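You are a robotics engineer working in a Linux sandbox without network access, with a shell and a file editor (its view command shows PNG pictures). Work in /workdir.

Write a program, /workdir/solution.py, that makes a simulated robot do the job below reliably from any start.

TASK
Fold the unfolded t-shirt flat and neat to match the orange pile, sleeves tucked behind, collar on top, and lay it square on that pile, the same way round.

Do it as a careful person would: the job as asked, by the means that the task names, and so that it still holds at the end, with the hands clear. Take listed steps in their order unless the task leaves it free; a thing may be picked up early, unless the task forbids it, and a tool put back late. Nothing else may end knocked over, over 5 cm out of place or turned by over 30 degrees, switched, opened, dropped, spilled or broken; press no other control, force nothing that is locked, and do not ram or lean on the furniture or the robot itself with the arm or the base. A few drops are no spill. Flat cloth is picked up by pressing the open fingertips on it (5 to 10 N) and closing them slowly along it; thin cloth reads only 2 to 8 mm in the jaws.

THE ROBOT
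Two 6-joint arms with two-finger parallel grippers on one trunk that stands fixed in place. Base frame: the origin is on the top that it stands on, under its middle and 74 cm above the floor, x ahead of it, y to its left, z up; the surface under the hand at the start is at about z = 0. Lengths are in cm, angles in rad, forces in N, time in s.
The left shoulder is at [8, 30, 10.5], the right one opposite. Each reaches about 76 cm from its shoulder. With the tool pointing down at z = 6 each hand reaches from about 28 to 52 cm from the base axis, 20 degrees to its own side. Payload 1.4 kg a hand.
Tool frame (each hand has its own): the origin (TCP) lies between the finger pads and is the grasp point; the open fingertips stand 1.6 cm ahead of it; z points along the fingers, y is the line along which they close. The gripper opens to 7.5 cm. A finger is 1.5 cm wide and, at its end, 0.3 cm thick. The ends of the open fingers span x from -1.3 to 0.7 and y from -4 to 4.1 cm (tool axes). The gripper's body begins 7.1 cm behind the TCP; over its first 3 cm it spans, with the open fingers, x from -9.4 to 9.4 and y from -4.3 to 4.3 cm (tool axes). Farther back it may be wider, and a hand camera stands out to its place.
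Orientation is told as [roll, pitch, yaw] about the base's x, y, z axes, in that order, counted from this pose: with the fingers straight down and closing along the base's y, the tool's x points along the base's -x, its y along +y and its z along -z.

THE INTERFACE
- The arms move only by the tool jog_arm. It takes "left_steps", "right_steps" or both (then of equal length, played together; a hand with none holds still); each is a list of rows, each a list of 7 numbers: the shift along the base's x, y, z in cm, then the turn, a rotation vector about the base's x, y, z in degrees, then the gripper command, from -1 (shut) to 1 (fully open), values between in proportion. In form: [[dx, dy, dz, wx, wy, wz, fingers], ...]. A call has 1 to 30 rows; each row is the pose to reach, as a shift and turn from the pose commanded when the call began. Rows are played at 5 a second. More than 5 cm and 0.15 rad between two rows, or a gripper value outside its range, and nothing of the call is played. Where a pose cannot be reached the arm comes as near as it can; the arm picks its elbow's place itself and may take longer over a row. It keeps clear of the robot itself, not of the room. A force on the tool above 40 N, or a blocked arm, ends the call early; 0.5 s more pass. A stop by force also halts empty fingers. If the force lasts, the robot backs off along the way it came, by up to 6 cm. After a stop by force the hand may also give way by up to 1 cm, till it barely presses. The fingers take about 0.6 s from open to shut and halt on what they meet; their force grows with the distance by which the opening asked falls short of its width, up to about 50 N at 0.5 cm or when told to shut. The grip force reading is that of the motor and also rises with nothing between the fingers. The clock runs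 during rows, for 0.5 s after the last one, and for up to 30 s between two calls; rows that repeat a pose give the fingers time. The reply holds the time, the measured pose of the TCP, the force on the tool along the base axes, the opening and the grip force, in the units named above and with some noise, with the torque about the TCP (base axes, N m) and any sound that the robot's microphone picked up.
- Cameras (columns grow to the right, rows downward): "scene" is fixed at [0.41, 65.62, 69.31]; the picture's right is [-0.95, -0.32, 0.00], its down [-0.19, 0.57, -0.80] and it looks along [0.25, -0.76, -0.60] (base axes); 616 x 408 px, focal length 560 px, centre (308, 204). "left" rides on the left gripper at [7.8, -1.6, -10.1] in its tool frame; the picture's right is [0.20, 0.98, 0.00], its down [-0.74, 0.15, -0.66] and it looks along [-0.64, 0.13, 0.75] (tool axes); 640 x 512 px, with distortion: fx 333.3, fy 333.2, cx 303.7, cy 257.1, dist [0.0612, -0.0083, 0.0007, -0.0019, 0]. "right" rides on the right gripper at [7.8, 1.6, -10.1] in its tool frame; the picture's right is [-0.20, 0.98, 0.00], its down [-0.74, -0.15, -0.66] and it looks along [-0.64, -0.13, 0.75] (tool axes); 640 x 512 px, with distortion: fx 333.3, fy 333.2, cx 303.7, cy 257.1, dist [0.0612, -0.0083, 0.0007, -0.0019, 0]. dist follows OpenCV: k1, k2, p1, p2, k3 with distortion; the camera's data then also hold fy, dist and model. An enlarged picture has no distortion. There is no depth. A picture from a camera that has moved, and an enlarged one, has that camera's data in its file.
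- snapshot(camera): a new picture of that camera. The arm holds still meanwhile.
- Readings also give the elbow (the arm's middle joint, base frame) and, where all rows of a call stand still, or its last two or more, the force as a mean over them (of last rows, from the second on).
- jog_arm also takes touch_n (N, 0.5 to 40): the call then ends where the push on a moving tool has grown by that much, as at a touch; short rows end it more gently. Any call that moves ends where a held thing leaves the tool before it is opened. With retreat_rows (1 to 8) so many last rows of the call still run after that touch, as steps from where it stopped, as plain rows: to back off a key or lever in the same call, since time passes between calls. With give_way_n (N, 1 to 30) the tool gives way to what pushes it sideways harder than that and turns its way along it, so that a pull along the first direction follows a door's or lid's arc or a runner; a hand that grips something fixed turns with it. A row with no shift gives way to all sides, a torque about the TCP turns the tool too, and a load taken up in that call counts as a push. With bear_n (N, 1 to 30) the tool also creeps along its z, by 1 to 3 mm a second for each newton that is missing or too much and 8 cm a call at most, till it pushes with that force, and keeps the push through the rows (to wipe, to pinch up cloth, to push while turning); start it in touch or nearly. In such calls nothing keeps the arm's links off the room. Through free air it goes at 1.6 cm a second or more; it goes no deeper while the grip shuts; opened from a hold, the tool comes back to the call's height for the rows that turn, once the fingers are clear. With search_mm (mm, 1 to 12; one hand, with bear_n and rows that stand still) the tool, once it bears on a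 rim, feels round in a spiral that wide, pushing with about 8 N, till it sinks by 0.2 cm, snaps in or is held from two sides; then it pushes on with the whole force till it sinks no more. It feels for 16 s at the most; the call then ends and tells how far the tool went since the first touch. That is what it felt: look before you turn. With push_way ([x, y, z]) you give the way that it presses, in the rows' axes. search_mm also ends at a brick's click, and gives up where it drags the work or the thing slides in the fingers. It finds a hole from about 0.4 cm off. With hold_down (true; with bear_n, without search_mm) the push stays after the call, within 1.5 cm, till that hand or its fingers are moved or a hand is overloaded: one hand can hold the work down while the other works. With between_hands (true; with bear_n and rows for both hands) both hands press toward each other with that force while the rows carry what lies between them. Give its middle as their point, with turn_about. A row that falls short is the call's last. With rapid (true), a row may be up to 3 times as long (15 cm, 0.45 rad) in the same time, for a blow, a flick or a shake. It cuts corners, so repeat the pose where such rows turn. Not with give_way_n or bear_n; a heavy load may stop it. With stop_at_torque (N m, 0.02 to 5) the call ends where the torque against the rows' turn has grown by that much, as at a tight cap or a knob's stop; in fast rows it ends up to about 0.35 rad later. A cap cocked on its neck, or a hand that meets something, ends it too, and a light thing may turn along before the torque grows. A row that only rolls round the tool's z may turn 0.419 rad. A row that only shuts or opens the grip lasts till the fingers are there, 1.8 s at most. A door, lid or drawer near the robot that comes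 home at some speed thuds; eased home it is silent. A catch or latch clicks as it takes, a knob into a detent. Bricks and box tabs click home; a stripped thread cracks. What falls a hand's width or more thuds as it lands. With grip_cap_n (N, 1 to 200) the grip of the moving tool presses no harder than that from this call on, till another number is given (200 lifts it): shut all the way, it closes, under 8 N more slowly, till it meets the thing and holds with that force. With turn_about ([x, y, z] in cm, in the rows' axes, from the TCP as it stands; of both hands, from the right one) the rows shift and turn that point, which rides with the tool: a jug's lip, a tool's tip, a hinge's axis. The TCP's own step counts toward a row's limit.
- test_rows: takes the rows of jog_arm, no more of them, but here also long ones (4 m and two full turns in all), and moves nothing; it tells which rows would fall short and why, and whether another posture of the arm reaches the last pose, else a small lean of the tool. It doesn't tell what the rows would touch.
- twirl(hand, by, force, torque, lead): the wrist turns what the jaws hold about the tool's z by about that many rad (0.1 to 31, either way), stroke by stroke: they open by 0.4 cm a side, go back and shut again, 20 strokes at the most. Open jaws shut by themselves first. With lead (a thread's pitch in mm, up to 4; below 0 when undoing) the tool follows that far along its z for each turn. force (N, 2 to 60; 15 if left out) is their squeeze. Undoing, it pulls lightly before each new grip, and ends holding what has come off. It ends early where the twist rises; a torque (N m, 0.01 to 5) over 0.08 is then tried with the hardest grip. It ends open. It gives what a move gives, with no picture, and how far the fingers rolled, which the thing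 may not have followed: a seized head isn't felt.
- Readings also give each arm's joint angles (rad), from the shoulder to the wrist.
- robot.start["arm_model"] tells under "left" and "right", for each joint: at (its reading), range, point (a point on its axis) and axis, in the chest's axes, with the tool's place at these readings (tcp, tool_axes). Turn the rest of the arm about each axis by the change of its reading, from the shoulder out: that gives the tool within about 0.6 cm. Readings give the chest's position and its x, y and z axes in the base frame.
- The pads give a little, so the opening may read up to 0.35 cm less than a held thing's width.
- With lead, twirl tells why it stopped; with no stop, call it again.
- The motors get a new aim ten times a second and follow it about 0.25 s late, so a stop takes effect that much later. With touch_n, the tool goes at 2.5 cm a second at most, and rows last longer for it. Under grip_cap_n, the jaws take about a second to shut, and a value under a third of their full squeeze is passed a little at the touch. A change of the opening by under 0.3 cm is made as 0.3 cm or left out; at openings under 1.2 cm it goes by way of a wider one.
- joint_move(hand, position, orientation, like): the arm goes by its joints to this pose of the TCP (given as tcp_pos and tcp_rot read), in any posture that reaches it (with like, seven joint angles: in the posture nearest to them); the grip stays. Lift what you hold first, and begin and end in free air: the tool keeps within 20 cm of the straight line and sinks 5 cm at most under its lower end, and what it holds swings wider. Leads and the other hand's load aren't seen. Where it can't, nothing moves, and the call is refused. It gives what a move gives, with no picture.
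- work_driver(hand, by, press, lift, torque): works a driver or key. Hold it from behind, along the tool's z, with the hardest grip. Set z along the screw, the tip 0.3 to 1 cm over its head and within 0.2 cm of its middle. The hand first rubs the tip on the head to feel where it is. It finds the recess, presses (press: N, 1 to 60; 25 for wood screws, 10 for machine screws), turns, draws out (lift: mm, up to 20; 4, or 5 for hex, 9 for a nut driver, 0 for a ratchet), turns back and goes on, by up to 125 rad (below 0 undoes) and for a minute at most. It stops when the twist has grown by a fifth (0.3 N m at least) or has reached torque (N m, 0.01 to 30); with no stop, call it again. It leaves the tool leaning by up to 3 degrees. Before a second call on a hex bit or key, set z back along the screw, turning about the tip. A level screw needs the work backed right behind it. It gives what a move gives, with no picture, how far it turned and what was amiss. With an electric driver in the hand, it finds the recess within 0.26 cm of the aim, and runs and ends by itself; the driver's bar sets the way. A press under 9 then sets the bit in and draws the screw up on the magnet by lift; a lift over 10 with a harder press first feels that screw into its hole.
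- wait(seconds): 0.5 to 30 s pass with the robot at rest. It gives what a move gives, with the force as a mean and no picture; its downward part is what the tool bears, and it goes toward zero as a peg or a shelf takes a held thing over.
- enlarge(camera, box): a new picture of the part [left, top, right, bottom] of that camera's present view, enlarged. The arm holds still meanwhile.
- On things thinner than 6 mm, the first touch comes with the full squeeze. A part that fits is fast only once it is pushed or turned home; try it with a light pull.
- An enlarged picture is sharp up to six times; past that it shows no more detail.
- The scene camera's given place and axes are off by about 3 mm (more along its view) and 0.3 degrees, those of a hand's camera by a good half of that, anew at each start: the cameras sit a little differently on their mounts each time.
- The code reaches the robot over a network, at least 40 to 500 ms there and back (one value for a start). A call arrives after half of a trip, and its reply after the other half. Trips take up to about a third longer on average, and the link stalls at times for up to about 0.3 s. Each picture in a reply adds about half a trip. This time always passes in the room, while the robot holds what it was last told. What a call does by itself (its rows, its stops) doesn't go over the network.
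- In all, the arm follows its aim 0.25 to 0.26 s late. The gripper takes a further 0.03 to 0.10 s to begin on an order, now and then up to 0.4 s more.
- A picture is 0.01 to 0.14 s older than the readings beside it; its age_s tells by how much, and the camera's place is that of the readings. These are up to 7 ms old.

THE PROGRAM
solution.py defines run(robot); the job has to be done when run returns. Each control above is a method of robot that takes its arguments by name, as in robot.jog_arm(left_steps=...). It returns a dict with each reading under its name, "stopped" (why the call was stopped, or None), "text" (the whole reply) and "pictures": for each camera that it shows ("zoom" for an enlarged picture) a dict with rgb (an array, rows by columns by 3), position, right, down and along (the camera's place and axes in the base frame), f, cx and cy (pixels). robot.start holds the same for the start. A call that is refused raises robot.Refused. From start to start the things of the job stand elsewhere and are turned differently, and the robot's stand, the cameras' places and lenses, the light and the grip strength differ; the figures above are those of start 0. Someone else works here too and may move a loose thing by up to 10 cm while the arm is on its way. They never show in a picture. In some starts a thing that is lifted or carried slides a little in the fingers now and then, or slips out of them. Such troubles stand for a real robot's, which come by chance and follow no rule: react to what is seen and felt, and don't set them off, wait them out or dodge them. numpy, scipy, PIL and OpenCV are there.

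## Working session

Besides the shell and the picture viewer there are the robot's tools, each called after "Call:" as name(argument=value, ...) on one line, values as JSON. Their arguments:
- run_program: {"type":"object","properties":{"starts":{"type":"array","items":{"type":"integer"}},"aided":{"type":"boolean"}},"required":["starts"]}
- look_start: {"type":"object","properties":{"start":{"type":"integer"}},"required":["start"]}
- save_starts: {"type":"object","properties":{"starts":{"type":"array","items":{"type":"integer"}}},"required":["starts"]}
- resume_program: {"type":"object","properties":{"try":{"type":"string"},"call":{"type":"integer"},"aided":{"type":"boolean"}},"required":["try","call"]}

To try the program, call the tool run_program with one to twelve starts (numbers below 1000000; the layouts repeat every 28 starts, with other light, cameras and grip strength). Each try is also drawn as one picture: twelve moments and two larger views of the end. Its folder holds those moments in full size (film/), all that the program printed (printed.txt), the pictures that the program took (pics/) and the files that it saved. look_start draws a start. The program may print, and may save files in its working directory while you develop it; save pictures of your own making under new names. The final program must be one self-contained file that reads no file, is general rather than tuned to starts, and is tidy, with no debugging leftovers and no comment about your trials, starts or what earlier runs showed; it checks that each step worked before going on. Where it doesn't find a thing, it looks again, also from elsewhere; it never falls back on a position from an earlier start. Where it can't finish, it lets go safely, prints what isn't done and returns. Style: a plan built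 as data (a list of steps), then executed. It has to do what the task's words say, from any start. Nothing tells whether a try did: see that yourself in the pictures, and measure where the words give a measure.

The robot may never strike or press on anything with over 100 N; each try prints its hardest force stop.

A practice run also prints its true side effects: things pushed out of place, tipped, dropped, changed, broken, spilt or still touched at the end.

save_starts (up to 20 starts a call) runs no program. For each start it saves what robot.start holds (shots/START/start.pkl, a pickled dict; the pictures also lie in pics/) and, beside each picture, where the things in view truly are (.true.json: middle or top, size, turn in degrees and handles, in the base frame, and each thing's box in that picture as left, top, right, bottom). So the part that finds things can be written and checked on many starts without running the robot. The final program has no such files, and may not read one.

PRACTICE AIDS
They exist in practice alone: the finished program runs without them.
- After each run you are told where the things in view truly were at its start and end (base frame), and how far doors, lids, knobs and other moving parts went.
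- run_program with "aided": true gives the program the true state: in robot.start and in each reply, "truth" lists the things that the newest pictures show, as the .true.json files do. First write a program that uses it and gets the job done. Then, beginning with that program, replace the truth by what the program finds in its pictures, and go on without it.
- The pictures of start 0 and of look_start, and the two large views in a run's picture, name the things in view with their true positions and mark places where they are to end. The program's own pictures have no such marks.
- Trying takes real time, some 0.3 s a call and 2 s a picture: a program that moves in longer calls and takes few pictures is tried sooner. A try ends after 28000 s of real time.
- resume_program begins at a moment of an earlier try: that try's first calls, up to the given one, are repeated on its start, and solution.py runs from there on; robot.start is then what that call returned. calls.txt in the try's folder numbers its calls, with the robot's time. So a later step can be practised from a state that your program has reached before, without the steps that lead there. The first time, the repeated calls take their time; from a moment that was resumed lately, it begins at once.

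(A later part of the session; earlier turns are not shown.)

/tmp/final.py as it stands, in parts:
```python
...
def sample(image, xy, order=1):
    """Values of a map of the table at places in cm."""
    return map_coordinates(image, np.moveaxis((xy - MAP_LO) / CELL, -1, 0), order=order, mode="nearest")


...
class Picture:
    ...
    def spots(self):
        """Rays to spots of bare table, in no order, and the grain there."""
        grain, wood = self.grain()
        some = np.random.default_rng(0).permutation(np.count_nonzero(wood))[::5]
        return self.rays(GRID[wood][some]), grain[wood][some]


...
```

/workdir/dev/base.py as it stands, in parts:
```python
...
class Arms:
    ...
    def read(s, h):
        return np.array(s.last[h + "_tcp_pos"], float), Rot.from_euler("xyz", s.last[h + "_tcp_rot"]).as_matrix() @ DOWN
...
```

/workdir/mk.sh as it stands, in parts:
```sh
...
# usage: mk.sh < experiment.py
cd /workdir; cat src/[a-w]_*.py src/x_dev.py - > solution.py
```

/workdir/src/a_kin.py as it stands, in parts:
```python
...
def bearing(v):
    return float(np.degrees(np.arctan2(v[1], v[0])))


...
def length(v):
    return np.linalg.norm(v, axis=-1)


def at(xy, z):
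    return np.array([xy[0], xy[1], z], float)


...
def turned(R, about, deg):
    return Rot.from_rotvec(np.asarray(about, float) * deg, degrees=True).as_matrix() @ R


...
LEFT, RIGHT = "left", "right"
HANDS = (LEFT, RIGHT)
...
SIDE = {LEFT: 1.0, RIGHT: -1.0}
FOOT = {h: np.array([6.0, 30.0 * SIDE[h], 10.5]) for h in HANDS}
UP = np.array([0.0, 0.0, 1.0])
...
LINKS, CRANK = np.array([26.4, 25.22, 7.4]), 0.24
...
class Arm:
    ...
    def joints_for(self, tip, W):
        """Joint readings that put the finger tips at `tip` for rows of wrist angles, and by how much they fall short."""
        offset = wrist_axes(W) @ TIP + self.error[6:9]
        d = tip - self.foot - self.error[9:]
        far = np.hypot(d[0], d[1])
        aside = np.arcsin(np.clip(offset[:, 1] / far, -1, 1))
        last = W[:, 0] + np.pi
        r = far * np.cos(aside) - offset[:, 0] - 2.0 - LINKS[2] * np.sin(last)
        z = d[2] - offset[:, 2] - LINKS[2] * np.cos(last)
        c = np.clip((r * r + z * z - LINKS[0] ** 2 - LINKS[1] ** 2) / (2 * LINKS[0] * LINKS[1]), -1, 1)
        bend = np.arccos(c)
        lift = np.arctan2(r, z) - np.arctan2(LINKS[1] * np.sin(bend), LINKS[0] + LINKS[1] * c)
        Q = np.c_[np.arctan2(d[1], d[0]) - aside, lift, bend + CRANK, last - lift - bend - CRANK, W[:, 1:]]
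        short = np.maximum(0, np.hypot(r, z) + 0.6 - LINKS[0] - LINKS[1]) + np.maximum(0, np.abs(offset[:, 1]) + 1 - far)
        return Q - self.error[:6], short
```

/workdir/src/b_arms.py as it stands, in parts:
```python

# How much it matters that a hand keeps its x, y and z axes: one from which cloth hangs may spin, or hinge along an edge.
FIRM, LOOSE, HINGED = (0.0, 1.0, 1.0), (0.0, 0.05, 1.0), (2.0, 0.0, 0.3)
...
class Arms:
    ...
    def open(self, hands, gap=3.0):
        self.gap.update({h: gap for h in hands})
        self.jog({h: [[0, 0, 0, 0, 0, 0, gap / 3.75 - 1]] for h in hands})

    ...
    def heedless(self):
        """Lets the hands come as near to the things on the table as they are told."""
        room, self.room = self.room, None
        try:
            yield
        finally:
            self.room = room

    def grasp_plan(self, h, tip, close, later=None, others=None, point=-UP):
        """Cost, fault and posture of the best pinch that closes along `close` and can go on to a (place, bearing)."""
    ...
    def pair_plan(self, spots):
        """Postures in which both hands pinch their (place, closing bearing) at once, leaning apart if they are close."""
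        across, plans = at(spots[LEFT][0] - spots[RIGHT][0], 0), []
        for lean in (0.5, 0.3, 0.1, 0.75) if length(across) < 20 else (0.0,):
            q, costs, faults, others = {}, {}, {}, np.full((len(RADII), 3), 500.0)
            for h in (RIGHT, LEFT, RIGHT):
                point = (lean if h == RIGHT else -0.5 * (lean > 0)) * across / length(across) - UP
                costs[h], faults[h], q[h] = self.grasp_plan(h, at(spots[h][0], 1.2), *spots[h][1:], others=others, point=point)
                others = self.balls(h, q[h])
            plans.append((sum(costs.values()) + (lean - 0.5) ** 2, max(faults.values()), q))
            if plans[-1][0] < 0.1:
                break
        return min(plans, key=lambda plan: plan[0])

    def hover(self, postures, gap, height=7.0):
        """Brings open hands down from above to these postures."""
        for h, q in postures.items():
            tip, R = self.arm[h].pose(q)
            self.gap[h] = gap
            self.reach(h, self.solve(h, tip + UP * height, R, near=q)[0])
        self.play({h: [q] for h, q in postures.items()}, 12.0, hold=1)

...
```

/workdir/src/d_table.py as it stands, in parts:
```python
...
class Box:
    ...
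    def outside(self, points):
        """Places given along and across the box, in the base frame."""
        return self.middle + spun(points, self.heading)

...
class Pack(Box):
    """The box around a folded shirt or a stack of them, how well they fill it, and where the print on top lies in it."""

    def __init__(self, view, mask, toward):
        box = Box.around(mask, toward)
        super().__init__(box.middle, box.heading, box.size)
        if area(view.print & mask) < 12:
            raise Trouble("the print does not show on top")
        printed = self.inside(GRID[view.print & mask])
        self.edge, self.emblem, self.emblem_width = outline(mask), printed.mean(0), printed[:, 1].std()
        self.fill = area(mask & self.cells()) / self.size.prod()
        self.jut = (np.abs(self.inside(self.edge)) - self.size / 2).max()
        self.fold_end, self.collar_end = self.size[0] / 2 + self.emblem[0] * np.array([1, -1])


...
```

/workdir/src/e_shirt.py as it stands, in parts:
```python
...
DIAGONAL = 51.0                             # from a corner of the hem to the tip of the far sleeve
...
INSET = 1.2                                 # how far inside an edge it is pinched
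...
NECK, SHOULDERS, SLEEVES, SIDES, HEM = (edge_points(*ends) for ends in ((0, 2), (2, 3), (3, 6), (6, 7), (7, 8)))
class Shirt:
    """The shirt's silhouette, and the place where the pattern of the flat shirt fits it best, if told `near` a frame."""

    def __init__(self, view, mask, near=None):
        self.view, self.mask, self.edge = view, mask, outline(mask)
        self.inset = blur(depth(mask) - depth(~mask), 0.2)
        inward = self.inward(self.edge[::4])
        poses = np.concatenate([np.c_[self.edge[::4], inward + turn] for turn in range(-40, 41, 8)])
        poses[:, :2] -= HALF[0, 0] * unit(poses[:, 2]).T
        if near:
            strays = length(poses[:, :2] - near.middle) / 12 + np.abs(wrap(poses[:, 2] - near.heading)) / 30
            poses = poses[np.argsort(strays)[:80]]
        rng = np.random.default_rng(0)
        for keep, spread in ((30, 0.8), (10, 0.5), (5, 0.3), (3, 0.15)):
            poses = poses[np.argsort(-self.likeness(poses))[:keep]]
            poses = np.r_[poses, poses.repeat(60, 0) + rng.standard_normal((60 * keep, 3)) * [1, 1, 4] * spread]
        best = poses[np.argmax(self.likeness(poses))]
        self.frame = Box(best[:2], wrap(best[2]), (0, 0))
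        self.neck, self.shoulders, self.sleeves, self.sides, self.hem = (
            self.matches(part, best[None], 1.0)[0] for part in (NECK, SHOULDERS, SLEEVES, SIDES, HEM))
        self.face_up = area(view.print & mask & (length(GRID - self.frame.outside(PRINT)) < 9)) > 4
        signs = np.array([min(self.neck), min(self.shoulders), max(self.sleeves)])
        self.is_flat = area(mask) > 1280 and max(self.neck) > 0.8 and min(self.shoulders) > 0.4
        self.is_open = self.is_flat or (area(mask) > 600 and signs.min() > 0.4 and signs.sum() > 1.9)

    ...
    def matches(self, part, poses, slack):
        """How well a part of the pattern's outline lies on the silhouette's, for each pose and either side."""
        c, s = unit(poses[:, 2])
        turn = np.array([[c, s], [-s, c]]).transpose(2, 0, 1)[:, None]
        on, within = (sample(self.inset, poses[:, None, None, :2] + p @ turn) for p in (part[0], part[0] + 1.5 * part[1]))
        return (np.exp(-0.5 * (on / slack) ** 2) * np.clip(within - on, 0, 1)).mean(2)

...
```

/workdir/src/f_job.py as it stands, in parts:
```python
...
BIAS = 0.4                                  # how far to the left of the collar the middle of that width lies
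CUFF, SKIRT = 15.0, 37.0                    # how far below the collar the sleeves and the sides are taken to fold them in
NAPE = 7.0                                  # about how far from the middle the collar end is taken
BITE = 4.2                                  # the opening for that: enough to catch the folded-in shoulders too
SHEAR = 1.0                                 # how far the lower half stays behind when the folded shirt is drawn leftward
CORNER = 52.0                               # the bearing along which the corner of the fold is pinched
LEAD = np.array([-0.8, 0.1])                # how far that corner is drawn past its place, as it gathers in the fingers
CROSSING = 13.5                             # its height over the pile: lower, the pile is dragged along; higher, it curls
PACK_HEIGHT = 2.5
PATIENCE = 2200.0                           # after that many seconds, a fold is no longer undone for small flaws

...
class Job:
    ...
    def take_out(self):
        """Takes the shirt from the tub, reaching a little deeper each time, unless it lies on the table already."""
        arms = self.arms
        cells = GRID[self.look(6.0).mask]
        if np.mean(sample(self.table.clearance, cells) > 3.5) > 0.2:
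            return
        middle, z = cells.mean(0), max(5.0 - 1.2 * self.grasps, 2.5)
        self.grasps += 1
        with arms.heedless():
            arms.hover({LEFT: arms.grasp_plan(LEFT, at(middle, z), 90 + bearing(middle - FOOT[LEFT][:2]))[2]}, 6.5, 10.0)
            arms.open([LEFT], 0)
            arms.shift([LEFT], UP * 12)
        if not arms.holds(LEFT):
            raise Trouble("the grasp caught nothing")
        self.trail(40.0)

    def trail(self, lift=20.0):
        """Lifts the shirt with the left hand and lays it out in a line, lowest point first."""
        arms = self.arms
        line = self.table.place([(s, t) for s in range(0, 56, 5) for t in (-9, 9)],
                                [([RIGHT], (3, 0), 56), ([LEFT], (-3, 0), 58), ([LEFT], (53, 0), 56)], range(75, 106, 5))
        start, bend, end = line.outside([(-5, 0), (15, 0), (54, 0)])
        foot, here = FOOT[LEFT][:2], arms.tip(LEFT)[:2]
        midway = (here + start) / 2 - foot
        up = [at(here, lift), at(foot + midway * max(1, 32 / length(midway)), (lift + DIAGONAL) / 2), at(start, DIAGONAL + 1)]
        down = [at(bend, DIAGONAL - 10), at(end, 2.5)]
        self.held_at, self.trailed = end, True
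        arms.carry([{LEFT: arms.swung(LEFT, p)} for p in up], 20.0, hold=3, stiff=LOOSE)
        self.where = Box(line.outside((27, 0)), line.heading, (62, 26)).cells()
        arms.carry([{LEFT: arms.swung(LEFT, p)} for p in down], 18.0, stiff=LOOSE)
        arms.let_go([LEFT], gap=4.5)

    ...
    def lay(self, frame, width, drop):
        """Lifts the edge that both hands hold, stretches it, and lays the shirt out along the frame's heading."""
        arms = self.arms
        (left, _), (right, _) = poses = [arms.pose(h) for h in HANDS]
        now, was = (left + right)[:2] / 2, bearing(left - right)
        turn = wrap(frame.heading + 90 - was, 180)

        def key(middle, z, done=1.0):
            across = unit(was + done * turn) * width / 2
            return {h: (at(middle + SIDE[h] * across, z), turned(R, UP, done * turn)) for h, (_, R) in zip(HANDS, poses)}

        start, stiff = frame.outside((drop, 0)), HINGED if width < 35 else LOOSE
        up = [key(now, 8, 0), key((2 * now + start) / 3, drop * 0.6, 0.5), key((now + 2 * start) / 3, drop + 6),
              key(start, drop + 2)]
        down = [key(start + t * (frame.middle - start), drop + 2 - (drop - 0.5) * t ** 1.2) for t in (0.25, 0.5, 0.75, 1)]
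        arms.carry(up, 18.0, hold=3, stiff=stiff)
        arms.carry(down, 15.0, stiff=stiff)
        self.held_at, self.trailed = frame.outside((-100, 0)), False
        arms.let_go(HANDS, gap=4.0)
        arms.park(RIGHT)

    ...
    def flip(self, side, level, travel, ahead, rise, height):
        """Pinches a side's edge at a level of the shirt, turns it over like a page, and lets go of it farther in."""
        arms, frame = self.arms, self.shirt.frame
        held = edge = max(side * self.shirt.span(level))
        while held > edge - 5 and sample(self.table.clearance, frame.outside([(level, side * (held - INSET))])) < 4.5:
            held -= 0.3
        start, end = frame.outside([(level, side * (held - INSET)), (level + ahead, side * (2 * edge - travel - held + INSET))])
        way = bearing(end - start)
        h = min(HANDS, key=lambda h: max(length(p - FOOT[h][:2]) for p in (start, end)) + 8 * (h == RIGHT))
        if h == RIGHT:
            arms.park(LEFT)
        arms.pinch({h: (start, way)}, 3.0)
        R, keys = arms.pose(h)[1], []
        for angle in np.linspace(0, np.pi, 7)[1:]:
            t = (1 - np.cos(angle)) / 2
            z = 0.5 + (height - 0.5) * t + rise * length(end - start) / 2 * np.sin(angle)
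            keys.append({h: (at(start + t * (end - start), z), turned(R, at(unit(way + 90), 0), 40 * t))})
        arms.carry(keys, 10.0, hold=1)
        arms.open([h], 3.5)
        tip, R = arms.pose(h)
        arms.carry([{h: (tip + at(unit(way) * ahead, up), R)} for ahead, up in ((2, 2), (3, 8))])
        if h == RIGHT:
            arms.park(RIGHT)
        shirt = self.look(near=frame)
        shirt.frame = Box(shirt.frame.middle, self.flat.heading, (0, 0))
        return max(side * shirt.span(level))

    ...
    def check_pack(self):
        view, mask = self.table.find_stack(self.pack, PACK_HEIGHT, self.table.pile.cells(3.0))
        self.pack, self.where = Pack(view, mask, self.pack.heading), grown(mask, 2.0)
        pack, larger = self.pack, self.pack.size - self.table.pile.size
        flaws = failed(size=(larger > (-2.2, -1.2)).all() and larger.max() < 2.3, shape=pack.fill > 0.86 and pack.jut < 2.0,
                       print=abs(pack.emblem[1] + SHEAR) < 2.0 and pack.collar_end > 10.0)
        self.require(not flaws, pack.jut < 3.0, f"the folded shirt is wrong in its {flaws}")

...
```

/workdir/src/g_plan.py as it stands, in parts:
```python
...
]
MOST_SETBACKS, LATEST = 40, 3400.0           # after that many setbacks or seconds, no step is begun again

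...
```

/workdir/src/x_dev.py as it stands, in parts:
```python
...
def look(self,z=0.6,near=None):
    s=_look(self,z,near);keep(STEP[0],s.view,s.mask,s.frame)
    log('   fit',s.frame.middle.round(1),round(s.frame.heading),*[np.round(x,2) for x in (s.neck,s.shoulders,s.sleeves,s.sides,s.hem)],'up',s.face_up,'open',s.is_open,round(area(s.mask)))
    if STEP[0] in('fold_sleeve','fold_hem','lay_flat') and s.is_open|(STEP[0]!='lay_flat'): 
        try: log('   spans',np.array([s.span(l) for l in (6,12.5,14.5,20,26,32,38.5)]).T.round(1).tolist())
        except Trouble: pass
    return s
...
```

```bash
cd /workdir && python - <<'E'
def sub(f,a,b):
    f='src/'+f;s=open(f).read();assert s.count(a)==1,(f,a,s.count(a));open(f,'w').write(s.replace(a,b))
sub('a_kin.py',"for rows of wrist angles, and by how much they fall short.","for rows of wrist angles, and how far they fall short.")
sub('a_kin.py',"        short = np.maximum(0, np.hypot(r, z) + 0.6 - LINKS[0] - LINKS[1]) + np.maximum(0, np.abs(offset[:, 1]) + 1 - far)\n",
 "        short = np.maximum(0, np.hypot(r, z) + 0.6 - LINKS[0] - LINKS[1])\n        short += np.maximum(0, np.abs(offset[:, 1]) + 1 - far)\n")
sub('b_arms.py',"one from which cloth hangs may spin, or hinge along an edge.","one that dangles cloth may spin, or hinge along an edge.")
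sub('b_arms.py',"at once, leaning apart if they are close.","at once, leaning apart if close.")
sub('b_arms.py',"""                costs[h], faults[h], q[h] = self.grasp_plan(h, at(spots[h][0], 1.2), *spots[h][1:], others=others, point=point)
""","""                place, *rest = spots[h]
                costs[h], faults[h], q[h] = self.grasp_plan(h, at(place, 1.2), *rest, others=others, point=point)
""")
sub('d_table.py',"and where the print on top lies in it.","and where the top one's print lies.")
sub('e_shirt.py',"and the place where the pattern of the flat shirt fits it best, if told `near` a frame.","and where the pattern of the flat shirt fits it best, if told `near` a frame.")
sub('e_shirt.py',"""        on, within = (sample(self.inset, poses[:, None, None, :2] + p @ turn) for p in (part[0], part[0] + 1.5 * part[1]))
""","""        points, normals = part
        on, within = (sample(self.inset, poses[:, None, None, :2] + p @ turn) for p in (points, points + 1.5 * normals))
""")
sub('e_shirt.py',"""        self.neck, self.shoulders, self.sleeves, self.sides, self.hem = (
            self.matches(part, best[None], 1.0)[0] for part in (NECK, SHOULDERS, SLEEVES, SIDES, HEM))
""","""        self.neck, self.shoulders, self.sleeves = (
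            self.matches(part, best[None], 1.0)[0] for part in (NECK, SHOULDERS, SLEEVES))
""")
sub('x_dev.py',",s.sides,s.hem","")
sub('f_job.py',"# how far below the collar the sleeves and the sides are taken to fold them in","# how far below the collar the sleeves and sides are taken to fold them in")
sub('f_job.py',"# how far the lower half stays behind when the folded shirt is drawn leftward","# how far the lower half lags when the folded shirt is drawn leftward")
sub('f_job.py',"# its height over the pile: lower, the pile is dragged along; higher, it curls","# its height over the pile: lower, it drags the pile; higher, it wrinkles")
sub('f_job.py',"""        with arms.heedless():
            arms.hover({LEFT: arms.grasp_plan(LEFT, at(middle, z), 90 + bearing(middle - FOOT[LEFT][:2]))[2]}, 6.5, 10.0)
""","""        with arms.heedless():
            posture = arms.grasp_plan(LEFT, at(middle, z), 90 + bearing(middle - FOOT[LEFT][:2]))[2]
            arms.hover({LEFT: posture}, 6.5, 10.0)
""")
sub('f_job.py',"([LEFT], (53, 0), 56)], range(75, 106, 5))","([LEFT], (53, 0), 56)],\n                                range(75, 106, 5))")
sub('f_job.py',"""        up = [at(here, lift), at(foot + midway * max(1, 32 / length(midway)), (lift + DIAGONAL) / 2), at(start, DIAGONAL + 1)]
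""","""        midway *= max(1, 32 / length(midway))
        up = [at(here, lift), at(foot + midway, (lift + DIAGONAL) / 2), at(start, DIAGONAL + 1)]
""")
sub('f_job.py',"""            return {h: (at(middle + SIDE[h] * across, z), turned(R, UP, done * turn)) for h, (_, R) in zip(HANDS, poses)}
""","""            return {h: (at(middle + SIDE[h] * across, z), turned(R, UP, done * turn))
                    for h, (_, R) in zip(HANDS, poses)}
""")
sub('f_job.py',"""drop + 2 - (drop - 0.5) * t ** 1.2) for t in (0.25, 0.5, 0.75, 1)]""","""drop + 2 - (drop - 0.5) * t ** 1.2)
                for t in (0.25, 0.5, 0.75, 1)]""")
sub('f_job.py',"""        start, end = frame.outside([(level, side * (held - INSET)), (level + ahead, side * (2 * edge - travel - held + INSET))])
""","""        held -= INSET
        start, end = frame.outside([(level, side * held), (level + ahead, side * (2 * edge - travel - held))])
""")
sub('f_job.py',"larger.max() < 2.3, shape=","larger.max() < 2.3,\n                       shape=")
sub('f_job.py',"PATIENCE = 2200.0 ","PATIENCE = 2500.0 ")
sub('g_plan.py',"40, 3400.0 ","40, 3600.0 ")
E
awk 'length>120{print FILENAME":"FNR": "$0}' src/[a-w]_*.py; echo "" | ./mk.sh; sed -i 's/j.shirt=synth(TP,sp);j.sleeves.*//; s/^    do(j,.hang.,j.hang_by_sleeves)//' dev/dry.py; timeout 170 python dev/dry.py 0 5 ; python /tmp/c8.py 065 | awk '{print $1, $(NF-1), $NF}'
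```

```text
0 0 line [48.0, -1.0] 90 spread [52.0, 24.0] 170 flat [22.0, 33.0] -10 cl -2.2 at [ 10.  -23.8]
   lay_flat  elbow=0.6 axis=24.2 tub=1.6 arm=2.8 route=0.0 turn=84.0 tilt=42.6 unlevel=0.3
5 20 line [46.0, -5.0] 80 spread [51.0, 8.0] 165 flat [21.0, 20.0] -35 cl 0.3 at [ 17.3 -21. ]
065/169:11 3.0 ok
065/175:12 and smoothness
065/189:18 REJ smoothness
065/196:20 and turn
```

```bash
cd /workdir && cat src/[a-w]_*.py > solution.py && cp -r src /tmp/src_070 && cp solution.py /tmp/final_070.py && python -c "import solution; print(len(solution.PLAN))" && grep -nE "open\(|pickle|truth|time\.sleep" solution.py | grep -v "\.open(\|def open"
```

```text
15
```

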